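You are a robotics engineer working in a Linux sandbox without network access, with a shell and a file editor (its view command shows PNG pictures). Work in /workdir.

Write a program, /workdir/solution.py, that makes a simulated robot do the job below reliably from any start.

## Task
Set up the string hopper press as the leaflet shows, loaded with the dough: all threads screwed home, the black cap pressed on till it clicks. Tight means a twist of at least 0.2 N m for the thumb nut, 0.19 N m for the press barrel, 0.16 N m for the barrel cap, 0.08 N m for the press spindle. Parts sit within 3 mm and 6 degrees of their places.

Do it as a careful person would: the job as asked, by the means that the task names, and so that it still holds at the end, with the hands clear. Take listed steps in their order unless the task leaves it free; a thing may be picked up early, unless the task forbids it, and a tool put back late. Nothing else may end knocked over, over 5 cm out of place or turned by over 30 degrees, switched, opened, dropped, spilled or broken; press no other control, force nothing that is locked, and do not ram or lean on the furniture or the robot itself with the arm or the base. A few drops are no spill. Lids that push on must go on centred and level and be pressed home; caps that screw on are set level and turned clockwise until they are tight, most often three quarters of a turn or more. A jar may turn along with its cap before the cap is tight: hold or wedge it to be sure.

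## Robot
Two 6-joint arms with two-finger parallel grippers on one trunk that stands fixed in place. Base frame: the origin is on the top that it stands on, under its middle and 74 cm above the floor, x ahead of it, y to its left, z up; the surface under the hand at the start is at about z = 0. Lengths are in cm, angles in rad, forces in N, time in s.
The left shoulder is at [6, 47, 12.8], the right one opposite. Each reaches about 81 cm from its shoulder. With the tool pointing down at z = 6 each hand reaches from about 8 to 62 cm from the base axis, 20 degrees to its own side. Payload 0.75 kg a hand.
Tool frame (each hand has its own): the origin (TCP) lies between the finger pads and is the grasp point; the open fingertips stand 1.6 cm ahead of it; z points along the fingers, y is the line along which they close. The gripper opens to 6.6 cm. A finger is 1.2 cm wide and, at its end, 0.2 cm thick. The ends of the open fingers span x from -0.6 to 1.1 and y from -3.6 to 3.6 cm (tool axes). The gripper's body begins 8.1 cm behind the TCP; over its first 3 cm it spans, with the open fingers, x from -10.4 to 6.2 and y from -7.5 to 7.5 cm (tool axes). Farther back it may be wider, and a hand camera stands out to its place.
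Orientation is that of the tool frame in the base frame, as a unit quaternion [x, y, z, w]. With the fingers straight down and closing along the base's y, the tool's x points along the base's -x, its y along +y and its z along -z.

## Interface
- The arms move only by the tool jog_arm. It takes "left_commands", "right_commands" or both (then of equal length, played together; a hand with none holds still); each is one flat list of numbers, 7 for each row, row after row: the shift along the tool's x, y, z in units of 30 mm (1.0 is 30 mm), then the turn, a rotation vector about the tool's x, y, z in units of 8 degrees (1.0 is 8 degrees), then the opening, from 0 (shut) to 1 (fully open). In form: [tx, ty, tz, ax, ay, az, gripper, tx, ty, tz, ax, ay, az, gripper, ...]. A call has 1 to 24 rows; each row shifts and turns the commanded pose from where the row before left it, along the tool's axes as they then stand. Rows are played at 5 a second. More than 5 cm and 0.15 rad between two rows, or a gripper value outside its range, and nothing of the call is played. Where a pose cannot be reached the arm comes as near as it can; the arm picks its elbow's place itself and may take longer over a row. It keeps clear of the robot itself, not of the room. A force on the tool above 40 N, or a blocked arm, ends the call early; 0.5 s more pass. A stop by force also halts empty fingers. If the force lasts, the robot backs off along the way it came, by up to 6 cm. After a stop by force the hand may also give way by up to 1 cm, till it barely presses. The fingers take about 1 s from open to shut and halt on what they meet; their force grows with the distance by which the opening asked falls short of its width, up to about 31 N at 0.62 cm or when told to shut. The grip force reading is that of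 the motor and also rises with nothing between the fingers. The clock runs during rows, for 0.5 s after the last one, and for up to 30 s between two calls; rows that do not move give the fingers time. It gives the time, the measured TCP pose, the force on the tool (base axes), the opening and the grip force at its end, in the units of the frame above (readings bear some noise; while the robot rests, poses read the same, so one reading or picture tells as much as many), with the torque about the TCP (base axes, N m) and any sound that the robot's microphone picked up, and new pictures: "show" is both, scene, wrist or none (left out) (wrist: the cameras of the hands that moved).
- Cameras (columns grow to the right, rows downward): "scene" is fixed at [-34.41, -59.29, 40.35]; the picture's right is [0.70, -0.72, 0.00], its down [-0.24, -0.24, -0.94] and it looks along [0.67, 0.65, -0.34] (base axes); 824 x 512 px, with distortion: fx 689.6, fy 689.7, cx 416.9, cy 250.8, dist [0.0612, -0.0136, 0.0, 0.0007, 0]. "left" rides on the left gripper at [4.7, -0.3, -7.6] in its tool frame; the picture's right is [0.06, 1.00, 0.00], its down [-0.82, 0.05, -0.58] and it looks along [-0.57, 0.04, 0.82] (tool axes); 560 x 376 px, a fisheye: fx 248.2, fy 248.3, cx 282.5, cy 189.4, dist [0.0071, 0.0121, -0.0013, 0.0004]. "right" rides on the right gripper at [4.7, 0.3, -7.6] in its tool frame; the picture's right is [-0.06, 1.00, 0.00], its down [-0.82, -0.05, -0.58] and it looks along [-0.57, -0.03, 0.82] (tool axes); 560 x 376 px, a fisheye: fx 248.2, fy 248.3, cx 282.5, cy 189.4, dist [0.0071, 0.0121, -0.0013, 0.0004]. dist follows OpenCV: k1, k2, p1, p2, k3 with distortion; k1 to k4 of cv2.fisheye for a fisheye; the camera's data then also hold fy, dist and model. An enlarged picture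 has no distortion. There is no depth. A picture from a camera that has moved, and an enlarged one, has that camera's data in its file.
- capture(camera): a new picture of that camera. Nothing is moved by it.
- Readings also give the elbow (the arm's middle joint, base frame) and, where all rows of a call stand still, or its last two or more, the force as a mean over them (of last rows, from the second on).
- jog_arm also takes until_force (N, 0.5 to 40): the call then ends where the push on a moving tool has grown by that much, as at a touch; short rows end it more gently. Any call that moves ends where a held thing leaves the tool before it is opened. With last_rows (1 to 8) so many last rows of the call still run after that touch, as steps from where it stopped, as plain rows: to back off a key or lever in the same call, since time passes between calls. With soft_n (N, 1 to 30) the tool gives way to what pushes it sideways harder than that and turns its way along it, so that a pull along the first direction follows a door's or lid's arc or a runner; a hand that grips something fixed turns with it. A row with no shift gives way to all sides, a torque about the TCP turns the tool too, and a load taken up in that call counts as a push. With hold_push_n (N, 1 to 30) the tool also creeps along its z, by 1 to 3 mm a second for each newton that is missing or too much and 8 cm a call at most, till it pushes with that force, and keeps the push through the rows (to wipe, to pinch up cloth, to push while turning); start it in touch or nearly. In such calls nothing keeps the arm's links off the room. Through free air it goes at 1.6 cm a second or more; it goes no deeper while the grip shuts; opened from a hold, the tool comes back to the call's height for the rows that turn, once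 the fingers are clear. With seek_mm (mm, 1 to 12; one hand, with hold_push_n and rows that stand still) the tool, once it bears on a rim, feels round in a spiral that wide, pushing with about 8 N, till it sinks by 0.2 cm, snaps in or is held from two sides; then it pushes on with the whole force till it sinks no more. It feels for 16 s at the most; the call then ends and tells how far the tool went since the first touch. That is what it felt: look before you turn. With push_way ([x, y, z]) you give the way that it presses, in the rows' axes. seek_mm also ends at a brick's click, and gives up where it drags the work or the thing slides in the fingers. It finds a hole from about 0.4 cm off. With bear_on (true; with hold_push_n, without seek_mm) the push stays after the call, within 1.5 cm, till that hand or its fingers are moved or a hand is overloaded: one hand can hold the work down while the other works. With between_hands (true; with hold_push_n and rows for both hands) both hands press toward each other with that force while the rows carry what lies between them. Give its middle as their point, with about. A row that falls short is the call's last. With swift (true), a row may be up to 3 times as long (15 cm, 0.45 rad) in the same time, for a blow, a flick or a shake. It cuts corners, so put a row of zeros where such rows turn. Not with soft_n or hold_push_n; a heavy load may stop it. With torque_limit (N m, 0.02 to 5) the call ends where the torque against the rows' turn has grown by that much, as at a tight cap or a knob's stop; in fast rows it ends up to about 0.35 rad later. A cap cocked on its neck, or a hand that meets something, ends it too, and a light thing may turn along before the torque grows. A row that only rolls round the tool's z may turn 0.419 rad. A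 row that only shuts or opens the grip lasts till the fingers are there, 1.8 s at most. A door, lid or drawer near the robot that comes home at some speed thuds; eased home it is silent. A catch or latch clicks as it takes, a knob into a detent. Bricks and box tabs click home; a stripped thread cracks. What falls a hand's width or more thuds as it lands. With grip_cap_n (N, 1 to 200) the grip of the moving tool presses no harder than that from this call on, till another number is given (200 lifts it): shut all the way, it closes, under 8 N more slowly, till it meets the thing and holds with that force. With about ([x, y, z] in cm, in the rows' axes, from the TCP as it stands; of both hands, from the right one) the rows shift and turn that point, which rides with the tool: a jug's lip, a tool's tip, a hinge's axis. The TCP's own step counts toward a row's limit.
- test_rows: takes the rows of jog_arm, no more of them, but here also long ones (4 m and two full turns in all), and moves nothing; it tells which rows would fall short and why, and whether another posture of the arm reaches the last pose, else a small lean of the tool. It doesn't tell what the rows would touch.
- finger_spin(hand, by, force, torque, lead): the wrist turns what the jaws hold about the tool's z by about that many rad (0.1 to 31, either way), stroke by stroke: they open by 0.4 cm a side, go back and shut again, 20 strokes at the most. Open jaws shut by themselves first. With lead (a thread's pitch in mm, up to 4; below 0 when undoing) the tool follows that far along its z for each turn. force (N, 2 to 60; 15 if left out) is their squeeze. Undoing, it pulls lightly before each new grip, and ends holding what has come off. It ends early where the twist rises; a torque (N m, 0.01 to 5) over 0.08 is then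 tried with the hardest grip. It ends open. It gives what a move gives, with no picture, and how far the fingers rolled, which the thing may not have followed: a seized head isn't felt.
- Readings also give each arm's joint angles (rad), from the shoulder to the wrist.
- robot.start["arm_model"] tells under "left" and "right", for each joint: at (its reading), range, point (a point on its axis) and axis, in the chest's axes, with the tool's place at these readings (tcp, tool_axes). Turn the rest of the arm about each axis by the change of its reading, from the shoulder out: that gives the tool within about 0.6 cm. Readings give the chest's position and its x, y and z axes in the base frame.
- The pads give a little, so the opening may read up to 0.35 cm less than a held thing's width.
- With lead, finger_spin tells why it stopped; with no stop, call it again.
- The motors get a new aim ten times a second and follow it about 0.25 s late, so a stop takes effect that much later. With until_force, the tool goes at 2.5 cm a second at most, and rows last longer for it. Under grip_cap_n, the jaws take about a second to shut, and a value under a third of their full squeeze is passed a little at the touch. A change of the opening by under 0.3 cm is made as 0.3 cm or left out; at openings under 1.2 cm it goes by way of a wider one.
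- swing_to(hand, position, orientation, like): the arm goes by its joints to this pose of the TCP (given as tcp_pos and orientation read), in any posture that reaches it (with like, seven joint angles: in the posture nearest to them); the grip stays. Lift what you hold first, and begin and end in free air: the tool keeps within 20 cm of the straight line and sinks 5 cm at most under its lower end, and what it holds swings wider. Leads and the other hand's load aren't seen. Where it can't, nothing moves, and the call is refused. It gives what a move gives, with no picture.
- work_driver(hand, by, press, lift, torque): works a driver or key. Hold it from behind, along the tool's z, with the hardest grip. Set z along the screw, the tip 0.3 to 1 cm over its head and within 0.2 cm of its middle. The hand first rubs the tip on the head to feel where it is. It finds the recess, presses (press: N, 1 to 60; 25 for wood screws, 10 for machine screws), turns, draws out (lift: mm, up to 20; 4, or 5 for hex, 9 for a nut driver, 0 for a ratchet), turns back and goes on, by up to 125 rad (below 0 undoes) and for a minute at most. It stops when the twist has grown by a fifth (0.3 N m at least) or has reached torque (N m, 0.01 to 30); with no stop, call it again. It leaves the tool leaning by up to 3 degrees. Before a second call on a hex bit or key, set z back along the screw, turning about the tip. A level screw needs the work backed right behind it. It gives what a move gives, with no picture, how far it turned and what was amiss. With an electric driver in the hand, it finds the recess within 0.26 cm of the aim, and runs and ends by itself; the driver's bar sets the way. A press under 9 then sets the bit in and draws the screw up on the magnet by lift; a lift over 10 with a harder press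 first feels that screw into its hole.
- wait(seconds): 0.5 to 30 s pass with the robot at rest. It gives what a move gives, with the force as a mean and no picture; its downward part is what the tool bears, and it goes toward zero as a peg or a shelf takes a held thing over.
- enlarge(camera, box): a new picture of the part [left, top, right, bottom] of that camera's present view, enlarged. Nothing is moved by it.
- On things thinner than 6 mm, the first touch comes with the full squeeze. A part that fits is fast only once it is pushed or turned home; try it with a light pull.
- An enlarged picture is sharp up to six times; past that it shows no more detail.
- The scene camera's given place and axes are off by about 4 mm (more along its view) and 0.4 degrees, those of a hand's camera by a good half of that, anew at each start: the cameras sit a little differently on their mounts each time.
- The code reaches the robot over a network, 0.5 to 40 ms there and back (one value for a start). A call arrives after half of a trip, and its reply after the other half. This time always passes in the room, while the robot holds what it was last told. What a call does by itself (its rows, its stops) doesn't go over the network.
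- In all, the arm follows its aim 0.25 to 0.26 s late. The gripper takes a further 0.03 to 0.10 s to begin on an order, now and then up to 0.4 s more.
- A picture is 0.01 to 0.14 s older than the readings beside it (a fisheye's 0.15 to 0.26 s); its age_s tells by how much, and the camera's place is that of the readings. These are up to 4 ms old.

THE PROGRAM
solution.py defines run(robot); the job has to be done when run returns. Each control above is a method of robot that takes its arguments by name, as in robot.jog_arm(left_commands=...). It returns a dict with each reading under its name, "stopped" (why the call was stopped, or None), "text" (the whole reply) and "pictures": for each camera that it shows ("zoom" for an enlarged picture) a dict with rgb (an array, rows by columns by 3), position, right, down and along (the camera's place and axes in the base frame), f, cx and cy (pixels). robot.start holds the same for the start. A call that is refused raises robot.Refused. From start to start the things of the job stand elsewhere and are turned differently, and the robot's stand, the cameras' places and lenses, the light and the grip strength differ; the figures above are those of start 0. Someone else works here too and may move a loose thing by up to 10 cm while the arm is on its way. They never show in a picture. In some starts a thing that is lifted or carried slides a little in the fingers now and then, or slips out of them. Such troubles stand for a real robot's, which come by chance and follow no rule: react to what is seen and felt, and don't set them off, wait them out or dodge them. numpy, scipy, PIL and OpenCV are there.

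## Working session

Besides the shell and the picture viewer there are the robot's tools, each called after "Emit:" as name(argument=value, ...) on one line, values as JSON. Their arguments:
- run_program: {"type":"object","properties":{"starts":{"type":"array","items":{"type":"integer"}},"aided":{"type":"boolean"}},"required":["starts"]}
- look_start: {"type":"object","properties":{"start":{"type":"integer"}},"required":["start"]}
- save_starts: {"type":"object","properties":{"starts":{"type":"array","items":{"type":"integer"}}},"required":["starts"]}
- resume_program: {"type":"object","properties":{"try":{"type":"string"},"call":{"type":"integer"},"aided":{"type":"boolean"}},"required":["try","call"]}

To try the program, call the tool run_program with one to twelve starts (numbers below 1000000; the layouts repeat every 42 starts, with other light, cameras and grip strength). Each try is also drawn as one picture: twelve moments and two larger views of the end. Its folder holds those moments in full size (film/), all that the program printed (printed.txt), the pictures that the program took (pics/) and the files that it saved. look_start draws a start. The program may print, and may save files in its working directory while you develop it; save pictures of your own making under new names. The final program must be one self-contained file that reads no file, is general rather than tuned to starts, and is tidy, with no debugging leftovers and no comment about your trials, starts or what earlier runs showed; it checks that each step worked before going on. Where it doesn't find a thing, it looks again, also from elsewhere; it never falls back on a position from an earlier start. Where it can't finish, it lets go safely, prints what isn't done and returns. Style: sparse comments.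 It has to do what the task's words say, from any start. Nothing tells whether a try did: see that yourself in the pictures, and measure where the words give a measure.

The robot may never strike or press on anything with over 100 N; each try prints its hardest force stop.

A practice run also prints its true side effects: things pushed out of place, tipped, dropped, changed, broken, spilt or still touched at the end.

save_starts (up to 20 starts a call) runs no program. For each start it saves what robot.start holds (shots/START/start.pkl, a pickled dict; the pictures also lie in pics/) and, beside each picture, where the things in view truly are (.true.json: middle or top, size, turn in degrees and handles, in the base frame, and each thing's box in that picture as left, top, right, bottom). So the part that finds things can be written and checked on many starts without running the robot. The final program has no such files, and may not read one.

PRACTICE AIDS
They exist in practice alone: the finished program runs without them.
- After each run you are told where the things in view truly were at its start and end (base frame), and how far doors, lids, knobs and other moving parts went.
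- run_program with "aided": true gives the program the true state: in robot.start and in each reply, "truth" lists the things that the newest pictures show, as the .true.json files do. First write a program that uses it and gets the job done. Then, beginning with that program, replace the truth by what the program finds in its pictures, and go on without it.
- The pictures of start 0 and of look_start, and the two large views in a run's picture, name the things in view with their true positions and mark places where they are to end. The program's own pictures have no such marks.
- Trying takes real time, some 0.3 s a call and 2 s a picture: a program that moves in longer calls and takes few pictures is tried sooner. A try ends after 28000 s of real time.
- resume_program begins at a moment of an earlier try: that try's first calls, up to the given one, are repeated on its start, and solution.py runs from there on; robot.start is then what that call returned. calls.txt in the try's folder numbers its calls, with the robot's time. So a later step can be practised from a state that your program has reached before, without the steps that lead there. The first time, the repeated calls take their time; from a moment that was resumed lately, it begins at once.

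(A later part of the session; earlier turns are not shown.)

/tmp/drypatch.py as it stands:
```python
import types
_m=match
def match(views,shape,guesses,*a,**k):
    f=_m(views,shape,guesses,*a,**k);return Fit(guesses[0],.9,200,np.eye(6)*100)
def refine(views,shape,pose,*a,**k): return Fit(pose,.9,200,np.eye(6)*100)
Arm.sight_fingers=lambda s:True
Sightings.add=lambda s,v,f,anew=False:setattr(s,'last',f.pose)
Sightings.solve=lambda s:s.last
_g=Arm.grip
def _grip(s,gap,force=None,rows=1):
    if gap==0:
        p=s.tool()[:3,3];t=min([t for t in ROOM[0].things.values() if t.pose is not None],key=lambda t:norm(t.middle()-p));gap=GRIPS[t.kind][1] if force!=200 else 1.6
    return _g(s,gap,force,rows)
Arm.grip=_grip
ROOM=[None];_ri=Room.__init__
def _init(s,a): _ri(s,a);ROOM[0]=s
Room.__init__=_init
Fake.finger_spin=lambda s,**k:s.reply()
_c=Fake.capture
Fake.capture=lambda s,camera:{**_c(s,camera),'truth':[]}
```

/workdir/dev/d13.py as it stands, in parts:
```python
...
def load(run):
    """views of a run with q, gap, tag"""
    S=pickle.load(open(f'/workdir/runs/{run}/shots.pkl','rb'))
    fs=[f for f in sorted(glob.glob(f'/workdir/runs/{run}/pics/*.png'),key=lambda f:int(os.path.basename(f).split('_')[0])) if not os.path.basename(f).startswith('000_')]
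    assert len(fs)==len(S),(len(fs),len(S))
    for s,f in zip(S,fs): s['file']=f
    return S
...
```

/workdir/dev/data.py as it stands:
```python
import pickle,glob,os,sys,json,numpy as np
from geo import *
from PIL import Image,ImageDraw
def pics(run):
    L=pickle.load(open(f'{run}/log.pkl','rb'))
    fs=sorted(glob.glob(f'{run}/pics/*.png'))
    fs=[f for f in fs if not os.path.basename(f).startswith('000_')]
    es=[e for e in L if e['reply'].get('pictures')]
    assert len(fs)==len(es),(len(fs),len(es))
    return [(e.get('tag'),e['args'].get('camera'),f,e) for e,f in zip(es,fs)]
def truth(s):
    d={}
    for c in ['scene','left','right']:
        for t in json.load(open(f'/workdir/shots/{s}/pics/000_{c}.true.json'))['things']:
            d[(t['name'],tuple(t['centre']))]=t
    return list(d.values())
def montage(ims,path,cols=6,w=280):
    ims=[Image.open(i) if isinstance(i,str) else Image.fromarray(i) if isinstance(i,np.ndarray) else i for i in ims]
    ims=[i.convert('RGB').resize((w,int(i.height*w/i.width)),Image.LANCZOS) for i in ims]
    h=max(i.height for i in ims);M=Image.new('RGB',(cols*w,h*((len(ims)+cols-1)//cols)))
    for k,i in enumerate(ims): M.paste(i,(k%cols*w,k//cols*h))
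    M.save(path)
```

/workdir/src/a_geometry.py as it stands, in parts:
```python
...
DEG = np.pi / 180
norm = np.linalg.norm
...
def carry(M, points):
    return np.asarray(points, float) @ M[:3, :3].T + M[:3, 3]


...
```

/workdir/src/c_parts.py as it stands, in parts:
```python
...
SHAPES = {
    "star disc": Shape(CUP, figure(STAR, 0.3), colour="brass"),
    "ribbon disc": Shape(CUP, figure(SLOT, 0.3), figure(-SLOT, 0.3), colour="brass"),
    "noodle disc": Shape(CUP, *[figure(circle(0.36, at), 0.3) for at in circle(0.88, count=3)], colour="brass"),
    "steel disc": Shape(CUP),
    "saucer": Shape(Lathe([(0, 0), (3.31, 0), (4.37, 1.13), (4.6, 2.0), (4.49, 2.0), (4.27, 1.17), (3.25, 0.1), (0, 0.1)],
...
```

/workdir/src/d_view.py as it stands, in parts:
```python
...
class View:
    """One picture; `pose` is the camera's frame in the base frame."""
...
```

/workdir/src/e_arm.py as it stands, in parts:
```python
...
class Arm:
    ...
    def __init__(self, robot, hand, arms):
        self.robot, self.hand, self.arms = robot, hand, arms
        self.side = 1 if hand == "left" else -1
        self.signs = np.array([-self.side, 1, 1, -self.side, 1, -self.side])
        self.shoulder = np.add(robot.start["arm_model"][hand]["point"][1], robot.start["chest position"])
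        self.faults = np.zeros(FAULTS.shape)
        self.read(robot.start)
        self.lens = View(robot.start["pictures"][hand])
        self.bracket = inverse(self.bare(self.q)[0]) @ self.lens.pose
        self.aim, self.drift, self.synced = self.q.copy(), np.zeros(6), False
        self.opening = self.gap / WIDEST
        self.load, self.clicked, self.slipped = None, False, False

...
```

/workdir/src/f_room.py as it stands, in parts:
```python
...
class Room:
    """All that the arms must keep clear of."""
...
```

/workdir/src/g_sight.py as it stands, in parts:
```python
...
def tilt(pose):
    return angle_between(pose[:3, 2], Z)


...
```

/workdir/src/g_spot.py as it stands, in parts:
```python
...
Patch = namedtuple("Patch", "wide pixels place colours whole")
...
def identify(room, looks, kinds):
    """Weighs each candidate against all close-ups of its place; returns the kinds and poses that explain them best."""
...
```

```bash
cd /workdir && cat src/j_job.py dev/aid.py dev/cfg.py build.py
```

```text
# ---------------------------------------------------------------- the job

LEANS = (0, 15, -15, 30, -30, 45, -45, 55, -55)
ALL_LEANS = LEANS + (70, -70, 90, -90, 110, -110, 135, -135)
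# a part's home (on the base, or on the spindle), what it goes onto, and the height and radius of that mouth
Step = namedtuple("Step", "name home mate entry radius")
STEPS = [
    *[Step(name, home, None, 0.3, 2.4) for name, home in NESTS.items()],
    Step("saucer", AXIS @ shift(z=PLATE), None, 0.3, 4.0),
    Step("bridge", AXIS @ shift(z=POST_TOP), None, 2.0, 7.5),
    Step("first nut", POSTS[0] @ shift(z=7.48), None, 1.52, 0.8),
    Step("second nut", POSTS[1] @ shift(z=7.48), None, 1.52, 0.8),
    Step("steel disc", AXIS @ shift(z=7.91), "bridge", 0.5, 2.3),
    Step("dough", AXIS @ shift(z=8.19), "steel disc", 0.8, 2.0),
    Step("barrel", AXIS @ shift(z=7.48), "bridge", 0.93, 2.5),
    Step("piston", AXIS @ shift(z=12.99), "barrel", 3.03, 2.3),
    Step("cap", AXIS @ shift(z=14.9), "barrel", 1.12, 2.4),
    Step("spindle", AXIS @ shift(z=15.93), "cap", 2.3, 1.0),
    Step("wheel", shift(z=5.77), "spindle", 1.56, 1.2),
    Step("black cap", shift(z=7.35), "spindle", 0.95, 1.0),
]
OVERHEAD = {"barrel": 5.5, "wheel": 2.5}
CLICK_TRAVEL = 0.22


class Job:
    def __init__(self, robot):
        self.arms = []
        self.arms += [Arm(robot, hand, self.arms) for hand in ("left", "right")]
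        self.room = Room(self.arms)
        self.eyes = Eyes(self.room)
        self.finder, self.hands = Finder(self.room, self.eyes), Hands(self.room, self.eyes)

    def study_base(self, arm):
        """Looks at the base from several sides to learn the arm's faults."""
        room, eyes, views = self.room, self.eyes, []
        room.make_way(arm)
        for k in range(12):
            want = downward(2.4 * k, (0, 25, 40)[k % 3] * DEG, 1.7 * k)
            distance = (18, 12, 14, 22)[k % 4]
            q = vantage(room, arm, carry(room.base, (0, 0, 3)), (4.7 - 0.15 * distance, 0, distance), (0, 15, 30, 45),
                        lambda M: 6 * norm(M[:, :3, :3] - want, axis=(1, 2)), 2.5)
            if q is None or len(views) == 6:
                continue
            room.travel(arm, q)
            arm.rest()
            view, rough = arm.picture(), max(2.5 / (1 + len(views)) ** 1.5, 0.6)
            fit = match([view], BASE, [room.base], rough, 0.04 * rough)
            fit = refine([view], BASE, fit.pose, belief(fit.pose, 3, 0.15), 2)
            note("study", arm, fit, room.base)
            if fit.score > 0.45:
                views.append(view)
                eyes.sightings.add(view, fit)
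                room.set_base(eyes.sightings.solve())
        if len(views) < 4:
            raise Trouble("the base is not seen well enough")
        return views

    def get_bearings(self):
        """Learns the faults of the arms, and where the base, the furniture and the parts are."""
        room = self.room
        for arm in self.arms:
            room.make_way(None)
            if not any(arm.sight_fingers() for _ in self.finder.rolled(arm, arm.q, arm.q[5] + np.array([0, 1, -1, 2]))):
                raise Trouble(f"the {arm.hand} fingers are not seen")
        views = [arm.picture() for arm in self.arms]
        self.eyes.sightings = Sightings(self.arms)
        views += self.finder.find_base((33, 2), np.arange(40) * np.pi / 20)
        for arm in self.arms:
            views += self.study_base(arm)
        room.anchor = find_boards([view.arm.masked(view, view.q, view.gap) for view in views])
        room.things = {step.name: Thing(step.name, "nut" if "nut" in step.name else step.name) for step in STEPS}
        self.finder.survey()
        room.unseen = []

    def free_spots(self, thing, R, spacing):
        """Poses with the axes R on the boards and the table, and how much room each has round it."""
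        room, rim = self.room, (OUTLINES[thing.kind] - thing.shape.middle) @ R.T
        points = np.mgrid[8:52:spacing, -42:48:spacing, 0:1].reshape(3, -1).T
        reach = norm(rim[:, :2], axis=1).max()
        edges = Shape(*BOARDS).placed(room.anchor).distance(points + 0.45 * Z, 12.0)
        inside = np.array([Block(b.low + (reach + 0.8, reach + 0.8, -1), b.high - (reach + 0.8, reach + 0.8, 0))
                           .distance(carry(inverse(room.anchor), points)) < 0 for b in BOARDS]).any(0)
        points[inside, 2] = 0.9
        others = Shape(*room.trunk.pieces, *Shape(*FURNITURE.pieces[2:]).placed(room.anchor).pieces, *room.loose([thing]))
        space = others.distance(points + 0.5 * Z, 15.0) - reach
        good = (inside | (edges > reach + 0.8)) & (space > 1.5)
        origins = points[good] - rim[:, 2].min() * Z - R @ thing.shape.middle
        return np.reshape([frame(R, origin) for origin in origins], (-1, 4, 4)), np.minimum(space[good], 5.0)

    def relay(self, thing, goal, leans, lift):
        """Stands or lays a thing down where an arm can take it on to its goal."""
        hands, resting = self.hands, LOOKS[thing.kind].resting
        found = [self.free_spots(thing, np.eye(3), 2.0)] if 0 in resting else []
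        found += [self.free_spots(thing, about_z(a) @ about_y(slant * DEG), 4.0)
                  for slant in resting if 45 < slant < 100 for a in np.arange(12) * np.pi / 6]
        spots, space = (np.concatenate(column) for column in zip(*found))
        balls, floor = hand_balls(approach_gap(thing.kind)), floor_height(self.room, spots[:, :3] @ np.r_[thing.shape.middle, 1])[0]
        first, second = np.full((2, len(spots)), 40.0)
        for arm in self.arms:
            for lean in ALL_LEANS:
                taking = hands.ease(arm, thing, thing.pose, lean, 3.0)
                ending = hands.ease(arm, thing, goal, lean, lift) if lean in leans else np.inf
                if np.isfinite(min(taking, ending)):
                    poses = spots[:, None] @ grasps(thing.kind, [lean])[0][::3]
                    lowest = poses[..., 2, 3] + (poses[..., 2, :3] @ balls[:, :3].T - balls[:, 3]).min(-1)
                    there = np.where(lowest > floor[:, None] + 0.1, hands.costs(arm, poses, 3.0)[1], np.inf).min(1)
                    first, second = np.minimum(first, taking + there), np.minimum(second, ending + there)
        cost = 2 * first + second - space + 2 * (spots[:, 2, 2] < 0.9) + norm(spots[:, :3, 3] - thing.middle(), axis=1) / 20
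        plans = []
        for _ in range(25):
            spot = spots[cost.argmin()]
            cost += 2 * (norm(spots[:, :3, 3] - spot[:3, 3], axis=1) < 7) * (spots[:, :3, 2] @ spot[:3, 2] > 0.8)
            plan = hands.plan(thing, thing.pose, [spot], ALL_LEANS, 3.0)
            if plan and hands.plan(thing, spot, [goal], leans, lift):
                plans = [plan]
                break
            plans += [plan] if plan else []
        if not plans:
            raise Trouble(f"no arm can take the {thing.name}")
        _, arm, grasp, spot = plans[0]
        note("relay", arm, spot[:3, 3], spot[:3, 2])
        hands.take(arm, thing, grasp)
        hands.set_down(arm, spot)

    def put_aside(self, arm):
        """Lays a badly held load down on a free spot."""
        thing, solids = arm.load, self.room.solids()
        held = (arm.tool() @ thing.in_hand)[:3, :3]
        for R in (swing(held[:, 2], Z) @ held, held, (FLIP @ thing.in_hand)[:3, :3]):
            found = [self.free_spots(thing, about_z(a) @ R, 4.0) for a in np.arange(8) * np.pi / 4]
            spots, space = (np.concatenate(column) for column in zip(*found))
            poses = spots @ inverse(thing.in_hand)
            cost = self.hands.costs(arm, poses, 3.0)[1] - space + norm(poses[:, :3, 3] - arm.tool()[:3, 3], axis=1) / 15
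            for k in np.argsort(cost)[:40]:
                if np.isfinite(cost[k]) and self.hands.room_for(arm, poses[k], thing.kind, solids) > 0.05:
                    self.hands.set_down(arm, spots[k], False)
                    return thing.lose()
        raise Trouble(f"there is no place to put the {thing.name} down")

    def home(self, step):
        return self.room.things["spindle"].seat @ step.home if step.mate == "spindle" else step.home

    def fetch(self, thing, step):
        """Gets a part into the hand that can put it in its place."""
        lift, leans = OVERHEAD.get(step.name, step.entry) + 2.0, LEANS[:5] if step.mate == "spindle" else LEANS
        for _ in range(4):
            self.finder.locate(thing)
            goal, poses = self.room.base @ self.home(step), [thing.pose]
            if thing.kind == "dough":
                poses.append(turned(thing.pose, np.pi * thing.pose[:3, 0], thing.shape.middle))
                poses.sort(key=tilt)
            for some in ([0], leans):
                for thing.pose in poses:
                    plan = self.hands.plan(thing, thing.pose, [goal], some, lift)
                    if plan:
                        self.hands.take(plan[1], thing, plan[2])
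                        return plan[1]
            thing.pose = poses[0]
            self.relay(thing, goal, leans, lift)
        raise Trouble(f"the {thing.name} could not be brought to the press")

    def line_up(self, arm, step):
        """Holds the load just over the mouth of its seat; returns its home on the base and in the room."""
        room, eyes, hands, thing = self.room, self.eyes, self.hands, arm.load
        room.make_way(arm)
        top, seat = OVERHEAD.get(step.name, step.entry), self.home(step)
        seat = seat @ hands.placing(arm, room.base @ seat, top + 2.0, thing.kind in THREADS and in_line(thing))
        mouth = seat @ shift(z=step.entry)
        points = carry(room.base @ mouth, np.c_[circle(step.radius), np.zeros(24)])
        room.travel(arm, eyes.outlook(arm, room.base @ seat @ shift(z=top + 2.0) @ inverse(thing.in_hand), points))
        arm.rest()
        eyes.station(arm)
        goal = eyes.mate(arm, room.things.get(step.mate), mouth[:3, 3], max(step.radius + 1.5, 4.0)) @ seat
        eyes.held_thing(arm)
        room.travel(arm, arm.solve(moved(goal, (top + 1.5) * Z) @ inverse(thing.in_hand))[0], 1.5)
        hands.lower(arm, goal, [top + 0.25], 0.05 if top == step.entry else 0.1)
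        return seat, goal

    def insert(self, arm, step, doubt):
        """Puts the load in its place; where it is held in line with its thread, screws it on at once."""
        hands, thing, thread = self.hands, arm.load, THREADS.get(arm.load.kind)
        seat, goal = self.line_up(arm, step)
        if doubt < 3:
            self.eyes.check_hold(arm)
        if step.name in OVERHEAD:
            hands.lower(arm, goal, np.arange(OVERHEAD[step.name] - 1.5, step.entry + 1, -1.5), 0.1)
            hands.lower(arm, goal, [step.entry + 0.25])
        short = thread.length if thread else CLICK_TRAVEL * (thing.kind == "black cap")
        if step.entry - short > 1.0:
            hands.lower(arm, goal, [step.entry - 0.6], 0.1)
        arm.clicked, thing.turns = False, 0.0
        try:
            hands.sink(arm, moved(goal, short * Z), 0.2 if step.entry - short < 0.6 else 0.35)
            if thing.kind == "black cap":
                hands.press(arm)
        except Trouble:
            if not (thing.kind == "black cap" and arm.clicked):
                raise
        if thread and in_line(thing):
            return hands.screw(arm, thing, goal)
        hands.release(arm)
        thing.seat = seat @ shift(z=short * bool(thread))
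        hands.back_off(arm)

    def turn_home(self, step):
        """Puts an open hand straight over a part that sits on its thread, and screws it down."""
        room, thing, options = self.room, self.room.things[step.name], []
        poses = righted(thing.pose) @ grasps(thing.kind, [0])[0][:24]
        for arm in self.arms:
            q, cost = self.hands.costs(arm, poses, 3.5)
            options += [(c + abs(joints[5] - np.pi + STROKE), arm, pose) for joints, c, pose in zip(q, cost, poses)]
        cost, arm, pose = min(options, key=lambda option: option[0])
        if not np.isfinite(cost):
            raise Trouble(f"no arm can turn the {thing.name}")
        room.make_way(arm)
        arm.grip(approach_gap(thing.kind), 200)
        room.travel(arm, arm.solve(pose @ shift(z=-2.5))[0])
        arm.rest()
        self.eyes.station(arm)
        self.hands.screw(arm, thing, room.base @ step.home)

    def verify(self, step, doubt, short=0.0):
        """Checks by eye that a part sits at its home, or `short` of it; else it counts as loose again."""
        room, thing = self.room, self.room.things[step.name]
        home = self.home(step) @ shift(z=short)
        thing.seat = home @ unspun(home, thing.seat)
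        room.set_base(room.base)
        arm = min(self.arms, key=lambda arm: norm(arm.tool()[:3, 3] - thing.middle()))
        seat = self.eyes.seat_of(arm, thing) if norm(arm.tool()[:3, 3] - thing.middle()) < 10 else None
        if seat is None:
            arm, q = self.finder.over(thing.middle(), thing.shape.radius + 4)
            for _ in self.finder.rolled(arm, q, wrap(q[5] + np.array([2.0, -2.0, 0])) * 0.93) if arm else []:
                seat = self.eyes.seat_of(arm, thing)
                if seat is not None:
                    break
        if seat is None and thing.tight:
            return
        if seat is None:
            thing.lose()
            raise Trouble(f"the {thing.name} is not seen in its place")
        off, yaw = carry(inverse(home) @ seat, thing.shape.middle) - thing.shape.middle, turn_vector(unspun(home, seat))[2]
        yaw = wrap(yaw, 2 * np.pi / FOLDS[thing.kind]) if thing.kind in FOLDS and thing.kind != "spindle" else 0
        faults = (norm(off[:2]) / (0.25 if step.entry < 0.9 else 0.5), abs(off[2]) / (0.45 if step.entry > 0.9 else 0.3),
                  tilt(seat) / (4.5 * DEG), abs(yaw) / ((12 if thing.kind == "wheel" else 4) * DEG))
        note("verify", arm, np.array(faults), off)
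        if max(faults) > 1 + 0.2 * doubt:
            thing.pose, thing.seat, thing.tight = room.base @ seat, seat if thing.turns > 1 else None, False
            raise Trouble(f"the {thing.name} does not sit right")
        thing.seat = home @ unspun(home, seat)
        room.set_base(room.base)

    def recover(self, worn):
        """Gets the hands out of tight places, sorts out what they hold, and finds the base if it has gone."""
        for arm in self.arms:
            if arm.load and not self.hands.holds(arm, arm.load.kind):
                arm.load.lose(arm.tool()[:3, 3])
                arm.load = None
            if not arm.load and arm.gap < 3.5 and arm.opening == 0:
                arm.grip(3.6, 200, 2)
            self.room.withdraw(arm)
            if arm.load and not worn:
                try:
                    arm.rest()
                    self.eyes.held_thing(arm)
                except Trouble:
                    worn = True
            if arm.load and worn:
                self.put_aside(arm)
        if self.eyes.base_lost:
            self.finder.find_base(self.room.base[:2, 3], planar(self.room.base)[0, 2] + np.arange(-5, 6) * 0.15)

    def attempt(self, step, doubt):
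        thing = self.room.things[step.name]
        if thing.seat is None:
            holder = next((arm for arm in self.arms if arm.load), None)
            self.insert(holder or self.fetch(thing, step), step, doubt)
        if thing.kind in THREADS and not thing.tight:
            if thing.turns < 0.5:
                self.verify(step, doubt, THREADS[thing.kind].length)
            self.turn_home(step)
        self.verify(step, doubt)

    def persist(self, action, tries):
        """Tries an action again after each trouble; a load that has failed twice is taken anew."""
        failures = 0
        for doubt in range(tries):
            try:
                if doubt:
                    self.recover(failures > 1)
                    failures *= any(arm.load for arm in self.arms)
                return action(doubt)
            except Trouble as trouble:
                note("TROUBLE", self.arms[0], str(trouble))
                failures += any(arm.load is not None for arm in self.arms)
                if doubt == tries - 1:
                    raise

    def finish(self):
        """Puts down whatever is still held and takes the hands away."""
        for action in (lambda: self.recover(True), lambda: self.room.make_way(None)):
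            try:
                action()
            except Trouble as trouble:
                print("While clearing away:", trouble)


def run(robot):
    job, left = Job(robot), list(STEPS)
    try:
        job.persist(lambda doubt: job.get_bearings(), 3)
        job.persist(lambda doubt: bring_base(job.room, job.eyes), 4)
        while left:
            job.persist(lambda doubt: job.attempt(left[0], doubt), 8)
            left.pop(0)
        print("The press is set up.")
    except Trouble as trouble:
        print(f"Stopped: {trouble}. Not in place:", ", ".join(step.name for step in left))
    job.finish()
# ---- development aids (never part of the final file)
import pickle, time, sys, traceback
KINDS={"steel saucer":"saucer","press bridge":"bridge","steel disc":"steel disc","star disc":"star disc","ribbon disc":"ribbon disc","noodle disc":"noodle disc",
 "dough roll":"dough","press piston":"piston","hand wheel":"wheel","thumb nut":"nut","press barrel":"barrel","barrel cap":"cap","press spindle":"spindle","wheel cap":"black cap","press base":"base"}
LOG=open('log.txt','w',buffering=1);np.set_printoptions(precision=2,suppress=True,linewidth=250)
NOW=dict(t=0,n=0,job=None);TRUTH={};DUMP=True
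def log(*a): print('%5.0f #%d'%(NOW['t'],NOW['n']),*a,file=LOG)
def take_truth(T):
    for t in T or []:
        k=KINDS.get(t['name'])
        if k=='nut':
            L=TRUTH.setdefault(k,[]);d=[norm(np.subtract(u['centre'],t['centre'])) for u in L]
            if len(L)<2 and min(d+[9])>1: L.append(t)
            else: L[int(np.argmin(d))]=t
        elif k: TRUTH[k]=[t]
def versus(kind,pose):
    if kind not in TRUTH: return ''
    m=carry(pose,SHAPES[kind].middle if kind!='base' else (0,0,4.5));t=min(TRUTH[kind],key=lambda t:norm(m-t['centre']))
    y=''
    if (kind in FOLDS or kind=='base') and t['tilt']<3: y=' dyaw %.0f'%wrap(np.arctan2(pose[1,0],pose[0,0])/DEG-t['yaw'],360/FOLDS.get(kind,1))
    return 'ERR %s tilt %.0f/%d%s'%(m-t['centre'],tilt(pose)/DEG,t['tilt'],y)
_call=Arm.call
def _logged(self,name,**k):
    r=_call(self,name,**k);NOW['n']+=1;NOW['t']=r.get('time_s',NOW['t']);take_truth(r.get('truth'))
    t=r['text']
    if r['stopped'] and 'torque grew' not in r['stopped'] or 'as far as' in t or 'heard' in t: log('  !!',(r['stopped'] or '')[:90],[l for l in t.split('\n') if l.startswith('heard') or 'as far' in l])
    return r
Arm.call=_logged
def dstr(A,B,axes=None):
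    d=difference(A,B);R=np.eye(3) if axes is None else axes[:3,:3];return '%s %s'%(d[:3]@R,(d[3:]@R/DEG).round(1))
def bare_view(v):
    w=copy.copy(v);w.tensors={};d=dict(w.__dict__);d['arm']=v.arm.hand;return d
def note(what,arm,*a):
    if what=='found':
        for kind,pose,value in a[0]: log('found',kind,'%.2f'%value,carry(pose,SHAPES[kind].middle).round(),versus(kind,pose))
        if DUMP and a[1]:
            room=NOW['job'].room;W={id(p.wide):bare_view(p.wide) for p,_ in a[1]}
            pickle.dump(dict(anchor=room.anchor,base=room.base,truth=TRUTH,lost=[t.kind for t in NOW['job'].finder.lost()]+[k for k,_,_ in a[0]],wides=W,
               looks=[(id(p.wide),tuple(p)[1:],bare_view(v)) for p,v in a[1]]),open('looks_%04d.pkl'%NOW['n'],'wb'))
        log('looks',len(a[1]),'cpu %.0f'%time.process_time())
    elif what=='TROUBLE': log('TROUBLE',a[0][:110])
    elif what in('relay','verify'): log(what,arm.hand[0],*a)
    elif isinstance(a[0],Fit):
        kind=what.replace('study ','').replace('seat ','').replace('first ','').replace('second ','');kind='base' if kind in('station','study') else kind
        log(what,arm.hand[0],'%.2f n%d'%(a[0].score,a[0].count),dstr(a[0].pose,a[1],arm.tool() if what.startswith('held') else None),versus(kind,a[0].pose))
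        if len(a)>2:
            im=a[2].rgb.copy();im[a[2].free==0]//=2
            for P,c in((a[1],(255,0,255)),(a[0].pose,(0,255,0))):
                for u in outline(a[2],a[3],P,7.,*a[4:])[1]: cv2.circle(im,tuple(int(x*16) for x in u),14,c,-1,cv2.LINE_AA,4)
            cv2.putText(im,'%d %s %.2f'%(NOW['n'],what,a[0].score),(4,22),0,.8,(255,255,255),2)
            f='fit_%04d.jpg'%NOW['n'];cv2.imwrite(f.replace('.jpg','b.jpg') if os.path.exists(f) else f,im[...,::-1])
            if DUMP and what!='mate': pickle.dump(dict(what=what,pose=a[0].pose,guess=a[1],tool=arm.tool(),truth=TRUTH.get(kind),view={k:x for k,x in bare_view(a[2]).items()}),open('fit_%04d.pkl'%NOW['n'],'wb'))
    elif not isinstance(a[0],np.ndarray): log(what,np.array(a,float),'z %.2f q5 %.2f T %.2f gap %.2f sq %.0f'%(arm.tool()[2,3],arm.q[5],arm.twist,arm.gap,arm.squeeze),arm.force.round())
    else: log(what,arm.hand[0],'off',dstr(arm.tool(),a[0]),'gap %.2f sq %.1f F'%(arm.gap,arm.squeeze),arm.force.round(),*a[1:])
class Proxy:
    def __init__(s,r,start=None): s.r=r;s.Refused=r.Refused;s.start=start or r.start
    def __getattr__(s,n): return getattr(s.r,n)
def save(job,tag):
    S=dict(n=NOW['n'],base=job.room.base,anchor=job.room.anchor,things={n:{k:v for k,v in t.__dict__.items() if k!='shape'} for n,t in job.room.things.items()},
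      arms=[dict(bracket=a.bracket,faults=a.faults,aim=a.aim,drift=a.drift,synced=a.synced,opening=a.opening,load=a.load and a.load.name,q=a.q,gap=a.gap) for a in job.arms],start=job.first)
    pickle.dump(S,open('state_%s.pkl'%tag.replace(' ','_'),'wb'));log('SAVED',tag,'cpu %.0f'%time.process_time())
def restore(robot,run,tag):
    S=pickle.load(open(f'/workdir/runs/{run}/state_{tag.replace(" ","_")}.pkl','rb'))
    job=Job(Proxy(robot,S['start']));job.first=S['start'];room=job.room;room.base,room.anchor,room.unseen=S['base'],S['anchor'],[];NOW['n']=S['n']
    for n,d in S['things'].items(): t=room.things[n]=Thing(n,d['kind']);t.__dict__.update(d)
    for a,d in zip(job.arms,S['arms']):
        a.__dict__.update(d);a.load=room.things.get(d['load'])
        if type(robot).__name__=='Fake': robot.k[a.hand].q=a.q;robot.put(a.hand,a.bare(a.aim)[0]);robot.state[a.hand+'_finger_gap']=a.gap
        else: a.read(robot.start)
    return job
RESUME=None;UNTIL=None;SKIP=()
def run(robot):
    try:
        left=[s for s in STEPS if s.name not in SKIP];take_truth(robot.start.get('truth'))
        if RESUME:
            NOW['job']=job=restore(robot,*RESUME);left=left[[s.name for s in left].index(RESUME[1]) if RESUME[1]!='base' else 0:]
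        else:
            NOW['job']=job=Job(robot);job.first=dict(robot.start)
            job.persist(lambda doubt: job.get_bearings(), 3)
            log('anchor',job.room.anchor[:2,3],'yaw %.1f'%(job.room.anchor[1,0]/DEG),'bridge',[t['centre'] for t in TRUTH.get('bridge',[])],'lost',[t.name for t in job.finder.lost()]);save(job,'base')
        if UNTIL=='base': return
        try:
            if not RESUME or RESUME[1]=='base': job.persist(lambda doubt: bring_base(job.room,job.eyes), 4)
            while left and left[0].name!=UNTIL:
                log('=====',left[0].name);save(job,left[0].name)
                job.persist(lambda doubt: job.attempt(left[0], doubt), 8);left.pop(0)
            log('DONE')
        except Trouble as e: log('GAVE UP',e);print('gave up',left[0].name)
        job.finish()
    except Exception: log(traceback.format_exc());print('crash')
UNTIL='base'
import glob,sys
def text(skip=()):
    return ''.join(open(f).read() for f in sorted(glob.glob('/workdir/src/*.py')) if not any(s in f for s in skip))
if __name__=='__main__':
    t=text()
    for extra in sys.argv[1:]: t+='\n\n'+open(extra).read()
    open('/workdir/solution.py','w').write(t); compile(t,'solution.py','exec'); print(len(t.splitlines()),'lines')
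```

```bash
cd /workdir && sed -i 's|self.opening = self.gap / WIDEST|self.opening = min(self.gap / WIDEST, 1.0)|' src/e_arm.py && cat dev/lib.py dev/dry.py dev/drypatch.py dev/fake.py; ls -la runs/023_start0 | head -30; free -m; cat runs/023_start11/log.txt | tail -20; cat runs/023_start11/printed.txt | tail; ps aux --sort=-rss | head -5
```

```text
import sys,glob,json,pickle,os,time
for _f in sorted(glob.glob('/workdir/src/*.py')): exec(compile(open(_f).read(),_f,'exec'),globals())
from PIL import Image
np.set_printoptions(precision=3,suppress=True,linewidth=200)
from data import pics,truth,montage
def loadpic(path):
    path=path.replace('.png','').replace('.json','')
    d=json.load(open(path+'.json')); d['rgb']=np.array(Image.open(path+'.png').convert('RGB')); return d
def draw(view,items,scale=1,gain=1.0,mask=True):
    im=np.clip(view.rgb*gain,0,255).astype(np.uint8).copy()
    if mask: im[view.free==0]=im[view.free==0]//2+np.array([0,0,60],np.uint8)
    if scale!=1: im=cv2.resize(im,None,fx=scale,fy=scale,interpolation=cv2.INTER_CUBIC)
    cols=[(0,255,0),(0,255,255),(255,0,255),(255,0,0),(60,120,255)]
    for k,it in enumerate(items):
        _,px,nr,co,_=outline(view,it[0],it[1],4.0/scale*1.5,it[2] if len(it)>2 else None)
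        for u in (px+.5)*scale-.5: cv2.circle(im,tuple(int(round(x*16)) for x in u),12,cols[k%5],-1,cv2.LINE_AA,4)
    return im
def label(im,t):
    cv2.putText(im,t,(4,18),cv2.FONT_HERSHEY_SIMPLEX,.6,(0,0,0),3); cv2.putText(im,t,(4,18),cv2.FONT_HERSHEY_SIMPLEX,.6,(255,255,255),1); return im
def readpose(r,h): return frame(Rotation.from_quat(r[h+'_orientation']).as_matrix(),r[h+'_tcp_pos'])
def darkmask(v):
    d=(cv2.GaussianBlur(v.rgb,(0,0),1.5).astype(int)); m=((d.max(2)<75)&(d[...,0]-d[...,2]<14)).astype(np.uint8)
    m=cv2.morphologyEx(m,cv2.MORPH_OPEN,np.ones((5,5),np.uint8))
    n,l,st,_=cv2.connectedComponentsWithStats(m)
    m=np.isin(l,[i for i in range(1,n) if st[i,4]>1500]).astype(np.uint8)
    v.free=1-cv2.dilate(m,np.ones((7,7),np.uint8))
def truepose(t):
    return frame(turn(Z*t['yaw']*DEG),[t['centre'][0],t['centre'][1],t['foot_top_z'][0]])
import sys;sys.path.insert(0,'/workdir/dev')
from fake import *
os.makedirs('/tmp/w',exist_ok=True);os.chdir('/tmp/w')
for f in sorted(glob.glob('/workdir/src/*.py')): exec(compile(open(f).read(),f,'exec'))
for f in ['dev/aid.py','dev/drypatch.py']+sys.argv[2:]: exec(compile(open('/workdir/'+f).read(),f,'exec'))
for n in map(int,sys.argv[1].split(',')):
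    LOG=open(f'/tmp/w/log{n}.txt','w',buffering=1);TRUTH.clear()
    r=Fake(n);t=time.time();run(r);print('start',n,'sim',round(r.t),'calls',r.calls,'pics',r.pictures,'cpu',round(time.time()-t,1),flush=True)
DUMP=False
def match(views,shape,guesses,*a,**k): return Fit(guesses[0],.9,200,np.eye(6)*100)
def refine(views,shape,pose,*a,**k): return Fit(pose,.9,200,np.eye(6)*100)
_note=note
def note(what,arm,*a):
    if what in('TROUBLE','relay'): _note(what,arm,*a)
Arm.sight_fingers=lambda s:True
Sightings.add=lambda s,v,f,anew=False:setattr(s,'last',f.pose)
Sightings.solve=lambda s:s.last
def true_pose(t):
    k=KINDS[t['name']];R=turn(Z*t['yaw']*DEG)
    if k=='base': return frame(R,[*t['centre'][:2],0])
    c=np.array(t['centre'],float)
    if t['tilt']>45: return frame(R@turn(X*t['tilt']*DEG),c-R@turn(X*t['tilt']*DEG)@SHAPES[k].middle)
    return frame(R,c-R@SHAPES[k].middle)
def _fb(s,near,yaws): s.room.set_base(true_pose(TRUTH['base'][0]));return []
Finder.find_base=_fb
def find_boards(views): return shift(*np.round((np.array(TRUTH['bridge'][0]['centre'][:2])-(46,37.5))/5)*5)
def _survey(s):
    for t in s.room.things.values():
        L=TRUTH.get(t.kind)
        if L: t.pose=true_pose(L[-1 if 'second' in t.name else 0]) if len(L)>('second' in t.name) else None
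        if t.pose is None: t.pose=s.room.anchor@shift(30+5*('second' in t.name),30,.9);log('invented',t.name)
    for p in carry(s.room.anchor,np.c_[s.STATIONS,np.zeros(len(s.STATIONS))])[:4]:
        arm,q=s.over(p,26)
        n=len(list(s.rolled(arm,q,np.array([2.1,0,-2.1])*np.sign(arm.q[5])))) if arm else 0
        if n<3: log('station',p,'rolls',n)
Finder.survey=_survey
def proposals(views,*a):
    if len(views)<2: log('study views',len(views))
    return []
def _look(s,t):
    if t.pose is None: raise Trouble('lost')
Finder.look_for=_look
_g=Arm.grip
def _grip(s,gap,force=None,rows=1):
    if gap==0:
        p=s.tool()[:3,3];t=min([t for t in NOW['job'].room.things.values() if t.pose is not None],key=lambda t:norm(carry(t.pose,(0,0,GRIPS[t.kind].height))-p)-4.4*(t.kind=='saucer' and t.seat is None));gap=GRIPS[t.kind].width if force!=200 else 1.6
    return _g(s,gap,force,rows)
Arm.grip=_grip
def _stroke(s,arm,sink):
    arm.roll(1-arm.q[5]);arm.line(moved(arm.tool(),-THREADS[arm.load.kind].length*Z));arm.load.turns+=20;return True
Hands.stroke=_stroke
Hands.tighten=lambda s,arm,t:True
Hands.press=lambda s,arm:None
from lib import *
class Fake:
    """kinematic stand-in: follows rows exactly, pictures are those of the start"""
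    class Refused(Exception): pass
    def __init__(s,n):
        s.start=pickle.load(open(f'/workdir/shots/{n}/start.pkl','rb'));s.start['truth']=truth(n)
        s.state=dict(s.start);s.t=0;s.calls=0;s.pictures=0
        s.k={h:Arm(s,h,[]) for h in('left','right')};s.cmd={h:a.tool() for h,a in s.k.items()}
    def put(s,h,M):
        a=s.k[h];q,ok=a.solve(M);lo,hi=a.play(q);q=a.q=np.clip(a.q,q-hi,q-lo);s.cmd[h]=M
        s.state[h+'_joint angles']=np.insert(q*a.signs,2,0);s.state[h+'_tcp_pos']=a.bare(q)[0][:3,3]
    def reply(s,**k): s.calls+=1;return {**s.state,'stopped':None,'text':'','time_s':s.t,**k}
    def jog_arm(s,left_commands=None,right_commands=None,**o):
        for h,c in(('left',left_commands),('right',right_commands)):
            if c is None: continue
            M=s.cmd[h]
            for r in np.reshape(c,(-1,7)): M=M@frame(turn(r[3:6]*8*DEG),r[:3]*3);s.t+=.2;s.put(h,M)
            s.state[h+'_finger_gap']=r[6]*6.6
        s.t+=.5;return s.reply()
    def swing_to(s,hand,position,orientation,like=None):
        s.put(hand,frame(Rotation.from_quat(orientation).as_matrix(),position));s.t+=.8;return s.reply()
    def capture(s,camera): s.pictures+=1;return s.reply(pictures={camera:s.start['pictures'][camera]})
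    def enlarge(s,camera,box): s.pictures+=1;return s.reply(pictures={'zoom':s.start['pictures'][camera]})
def rig(n):
    r=Fake(n);arms=[];arms+=[Arm(r,h,arms) for h in('left','right')];return r,arms,Room(arms)
total 66112
drwxr-xr-x  4 agent agent     4096 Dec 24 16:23 .
drwxr-xr-x 59 agent agent     4096 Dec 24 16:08 ..
-rw-r--r--  1 agent agent     2990 Jan  1  1970 calls.txt
drwxr-xr-x  2 agent agent     4096 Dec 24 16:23 film
-rw-r--r--  1 agent agent  1591499 Jan  1  1970 film.png
-rw-r--r--  1 agent agent     3068 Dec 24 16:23 log.txt
-rw-r--r--  1 agent agent 63405195 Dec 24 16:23 looks_0157.pkl
drwxr-xr-x  2 agent agent     4096 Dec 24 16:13 pics
-rw-r--r--  1 agent agent        0 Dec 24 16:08 printed.txt
-rw-r--r--  1 agent agent   128461 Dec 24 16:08 solution.py
-rw-r--r--  1 agent agent  2542030 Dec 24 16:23 state_base.pkl
               total        used        free      shared  buff/cache   available
Mem:            3984         338        3584          13         282        3645
Swap:              0           0           0
   18 #22 base l 0.51 n367 [15.61 17.26  0.38] [  -3.7   -2.2 -173.2] ERR [-0.81  0.58  0.37] tilt 3/0 dyaw 2
   28 #25 base l 0.61 n334 [15.55 17.33  0.58] [  -5.1   -3.6 -173.3] ERR [-0.8   0.73  0.57] tilt 4/0 dyaw 2
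   38 #28 study l 0.66 n331 [ 0.23  0.08 -0.36] [ 0.7 -0.5  0.5] ERR [-0.61  0.76  0.21] tilt 3/0 dyaw 2
   43 #31 study l 0.63 n447 [-0.13 -0.17  0.03] [ 0.6  0.3 -0.4] ERR [0.82 1.51 0.03] tilt 1/0 dyaw 2
   49 #34 study l 0.68 n458 [-0.04  0.   -0.02] [-0.1  0.2  0. ] ERR [ 0.88  1.28 -0.02] tilt 0/0 dyaw 1
   57 #38 study l 0.59 n317 [-0.    0.02 -0.06] [ 0.  -0.2  0.1] ERR [ 0.92  1.29 -0.06] tilt 0/0 dyaw 1
   63 #41 study l 0.57 n346 [-0.04  0.01  0.05] [-0.   0.4 -0.2] ERR [0.93 1.25 0.05] tilt 0/0 dyaw 1
   71 #45 study l 0.70 n408 [-0.   -0.01  0.01] [-0.2  0.   0.1] ERR [0.98 1.24 0.01] tilt 0/0 dyaw 1
   85 #51 study r 0.62 n373 [-0.94 -0.42  0.06] [ 1.1  0.1 -4.2] ERR [0.04 0.73 0.06] tilt 1/0 dyaw -3
   92 #54 study r 0.59 n419 [-0.04 -0.    0.07] [ 0.1 -0.2  0.2] ERR [-0.04  0.46  0.07] tilt 0/0 dyaw -0
   96 #57 study r 0.56 n444 [ 0.09 -0.22 -0.34] [-1.  -0.1 -0.1] ERR [ 0.05  0.29 -0.34] tilt 1/0 dyaw -1
  101 #60 study r 0.59 n325 [-0.01  0.13  0.07] [ 0.4 -0.2 -0.1] ERR [0.12 0.65 0.07] tilt 0/0 dyaw -0
  109 #64 study r 0.61 n359 [ 0.04  0.01 -0.03] [ 0.2 -0.1  0.2] ERR [ 0.11  0.49 -0.03] tilt 0/0 dyaw 0
  114 #67 study r 0.58 n475 [-0.04  0.03  0.11] [0.  0.  0.1] ERR [0.04 0.51 0.11] tilt 0/0 dyaw 0
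USER       PID %CPU %MEM    VSZ   RSS TTY      STAT START   TIME COMMAND
root         1  0.3  0.3  66068 13864 ?        S<Ll 12:07   0:55 /process_api --firecracker-init --addr 0.0.0.0:2024 --max-ws-buffer-size 32768 --block-local-connections --log-vsock-port 5002 --control-vsock-port 5001 --listen-vsock-port 2024 --tcp-readiness-only --auth-required
agent    14631  0.0  0.1   7112  4232 ?        R    16:24   0:00 ps aux --sort=-rss
agent      445  0.0  0.0   6088  3596 ?        Ss   12:07   0:00 bash /dev/fd/3
```

```bash
cd /workdir && cat > dev/looks.py <<'E'
from lib import *
import resource
class A:
    def __init__(s,side): s.shoulder=np.array([6,47*side,12.8]);s.load=None
def mkview(d):
    v=View.__new__(View);v.__dict__.update(d);v.tensors={};return v
def load_looks(path):
    D=pickle.load(open(path,'rb'));room=Room([A(1),A(-1)]);room.anchor,room.base=D['anchor'],D['base']
    W={k:mkview(d) for k,d in D['wides'].items()}
    return D,room,[(Patch(W[k],*p),mkview(v)) for k,p,v in D['looks']]
def versus(D,kind,pose):
    if kind not in D['truth']: return ''
    m=carry(pose,SHAPES[kind].middle);t=min(D['truth'][kind],key=lambda t:norm(m-t['centre']))
    return 'ERR %s tilt %.0f/%d'%((m-t['centre']).round(1),tilt(pose)/DEG,t['tilt'])
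if __name__=='__main__':
  for p in sys.argv[1:]:
    D,room,looks=load_looks(p)
    print(len(looks),[tuple(v.size) for _,v in looks[:3]],[round(v.f[0]/norm(p.place-v.pose[:3,3])) for p,v in looks])
    import cProfile,pstats
    pr=cProfile.Profile();t=time.time();pr.enable();F=identify(room,looks,D['lost']);pr.disable()
    for k,pose,v in F: print(k,'%.2f'%v,versus(D,k,pose))
    print('time',time.time()-t,'rss MB',resource.getrusage(0).ru_maxrss/1e3)
    pstats.Stats(pr).sort_stats('cumtime').print_stats(22)
E
python dev/looks.py runs/023_start0/looks_0157.pkl 2>&1 | cut -c1-200
```

```text
38 [(np.int64(560), np.int64(560)), (np.int64(560), np.int64(560)), (np.int64(560), np.int64(560))] [37, 44, 38, 53, 48, 34, 36, 28, 46, 26, 25, 13, 42, 52, 52, 44, 19, 20, 29, 18, 40, 16, 49, 51, 52,
noodle disc 1.73 ERR [ 0.8 -0.3 -0.1] tilt 0/0
saucer 1.72 ERR [ 1.  -0.5  0.1] tilt 0/0
star disc 1.71 ERR [0.7 0.2 0. ] tilt 1/0
cap 1.67 ERR [-0.1 -0.6  0.4] tilt 17/17
ribbon disc 1.65 ERR [ 0.6 -0.1 -0. ] tilt 0/0
piston 1.64 ERR [-0.4 -0.6  0.2] tilt 29/29
wheel 1.55 ERR [ 0.1 -0.4  0.1] tilt 0/0
bridge 1.52 ERR [ 0.9 -0.6 -0.2] tilt 1/0
nut 1.44 ERR [ 0.8 -0.4 -0.5] tilt 0/0
dough 1.43 ERR [-0.3 -0.5  0. ] tilt 1/0
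nut 1.40 ERR [ 0.8 -0.8 -0.4] tilt 0/0
steel disc 1.34 ERR [-0.4 -0.5  0.2] tilt 1/0
spindle 1.32 ERR [-0.3 -0.1  0.4] tilt 69/68
barrel 1.24 ERR [ 0.3 -0.6  0.1] tilt 93/94
black cap 1.21 ERR [-0.1 -0.1  0.3] tilt 33/33
time 84.65964031219482 rss MB 968.192
         32186379 function calls in 84.658 seconds

   Ordered by: cumulative time
   List reduced from 287 to 22 due to restriction <22>

   ncalls  tottime  percall  cumtime  percall filename:lineno(function)
        1    0.023    0.023   84.658   84.658 /workdir/src/g_spot.py:168(identify)
       38    0.019    0.000   77.517    2.040 /workdir/src/g_spot.py:153(candidates)
      231    0.105    0.000   75.652    0.327 /workdir/src/g_spot.py:126(proposals)
      462   12.891    0.028   53.278    0.115 /workdir/src/d_view.py:203(search)
    31032    0.843    0.000   31.077    0.001 /workdir/src/d_view.py:107(outline)
    31032    1.956    0.000   27.085    0.001 /workdir/src/b_solids.py:170(edges)
     1678    1.698    0.001   24.530    0.015 /workdir/src/d_view.py:171(refine)
    22365   13.291    0.001   13.291    0.001 {method 'take' of 'numpy.ndarray' objects}
    35915    4.834    0.000   11.899    0.000 /workdir/src/b_solids.py:22(edges)
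    33058    1.042    0.000   10.893    0.000 /workdir/src/b_solids.py:161(first_hit)
     9008    3.189    0.000    7.937    0.001 /workdir/src/d_view.py:124(peaks)
  1080864    7.385    0.000    7.385    0.000 {method 'reduce' of 'numpy.ufunc' objects}
    38130    5.308    0.000    6.396    0.000 /workdir/src/b_solids.py:46(first_hit)
    68136    0.625    0.000    4.253    0.000 /workdir/src/d_view.py:39(rays)
    42560    1.458    0.000    3.565    0.000 /workdir/src/d_view.py:55(shows)
    24088    0.060    0.000    3.515    0.000 /workdir/src/d_view.py:60(rays_out)
    22024    0.103    0.000    3.215    0.000 /workdir/src/g_spot.py:160(<lambda>)
    22062    0.072    0.000    3.081    0.000 /workdir/src/d_view.py:51(ground)
   146554    0.382    0.000    2.986    0.000 /workdir/src/d_view.py:28(bulge)
    79212    1.172    0.000    2.879    0.000 /workdir/src/b_solids.py:71(slab)
    54772    0.058    0.000    2.378    0.000 {method 'mean' of 'numpy.ndarray' objects}
```

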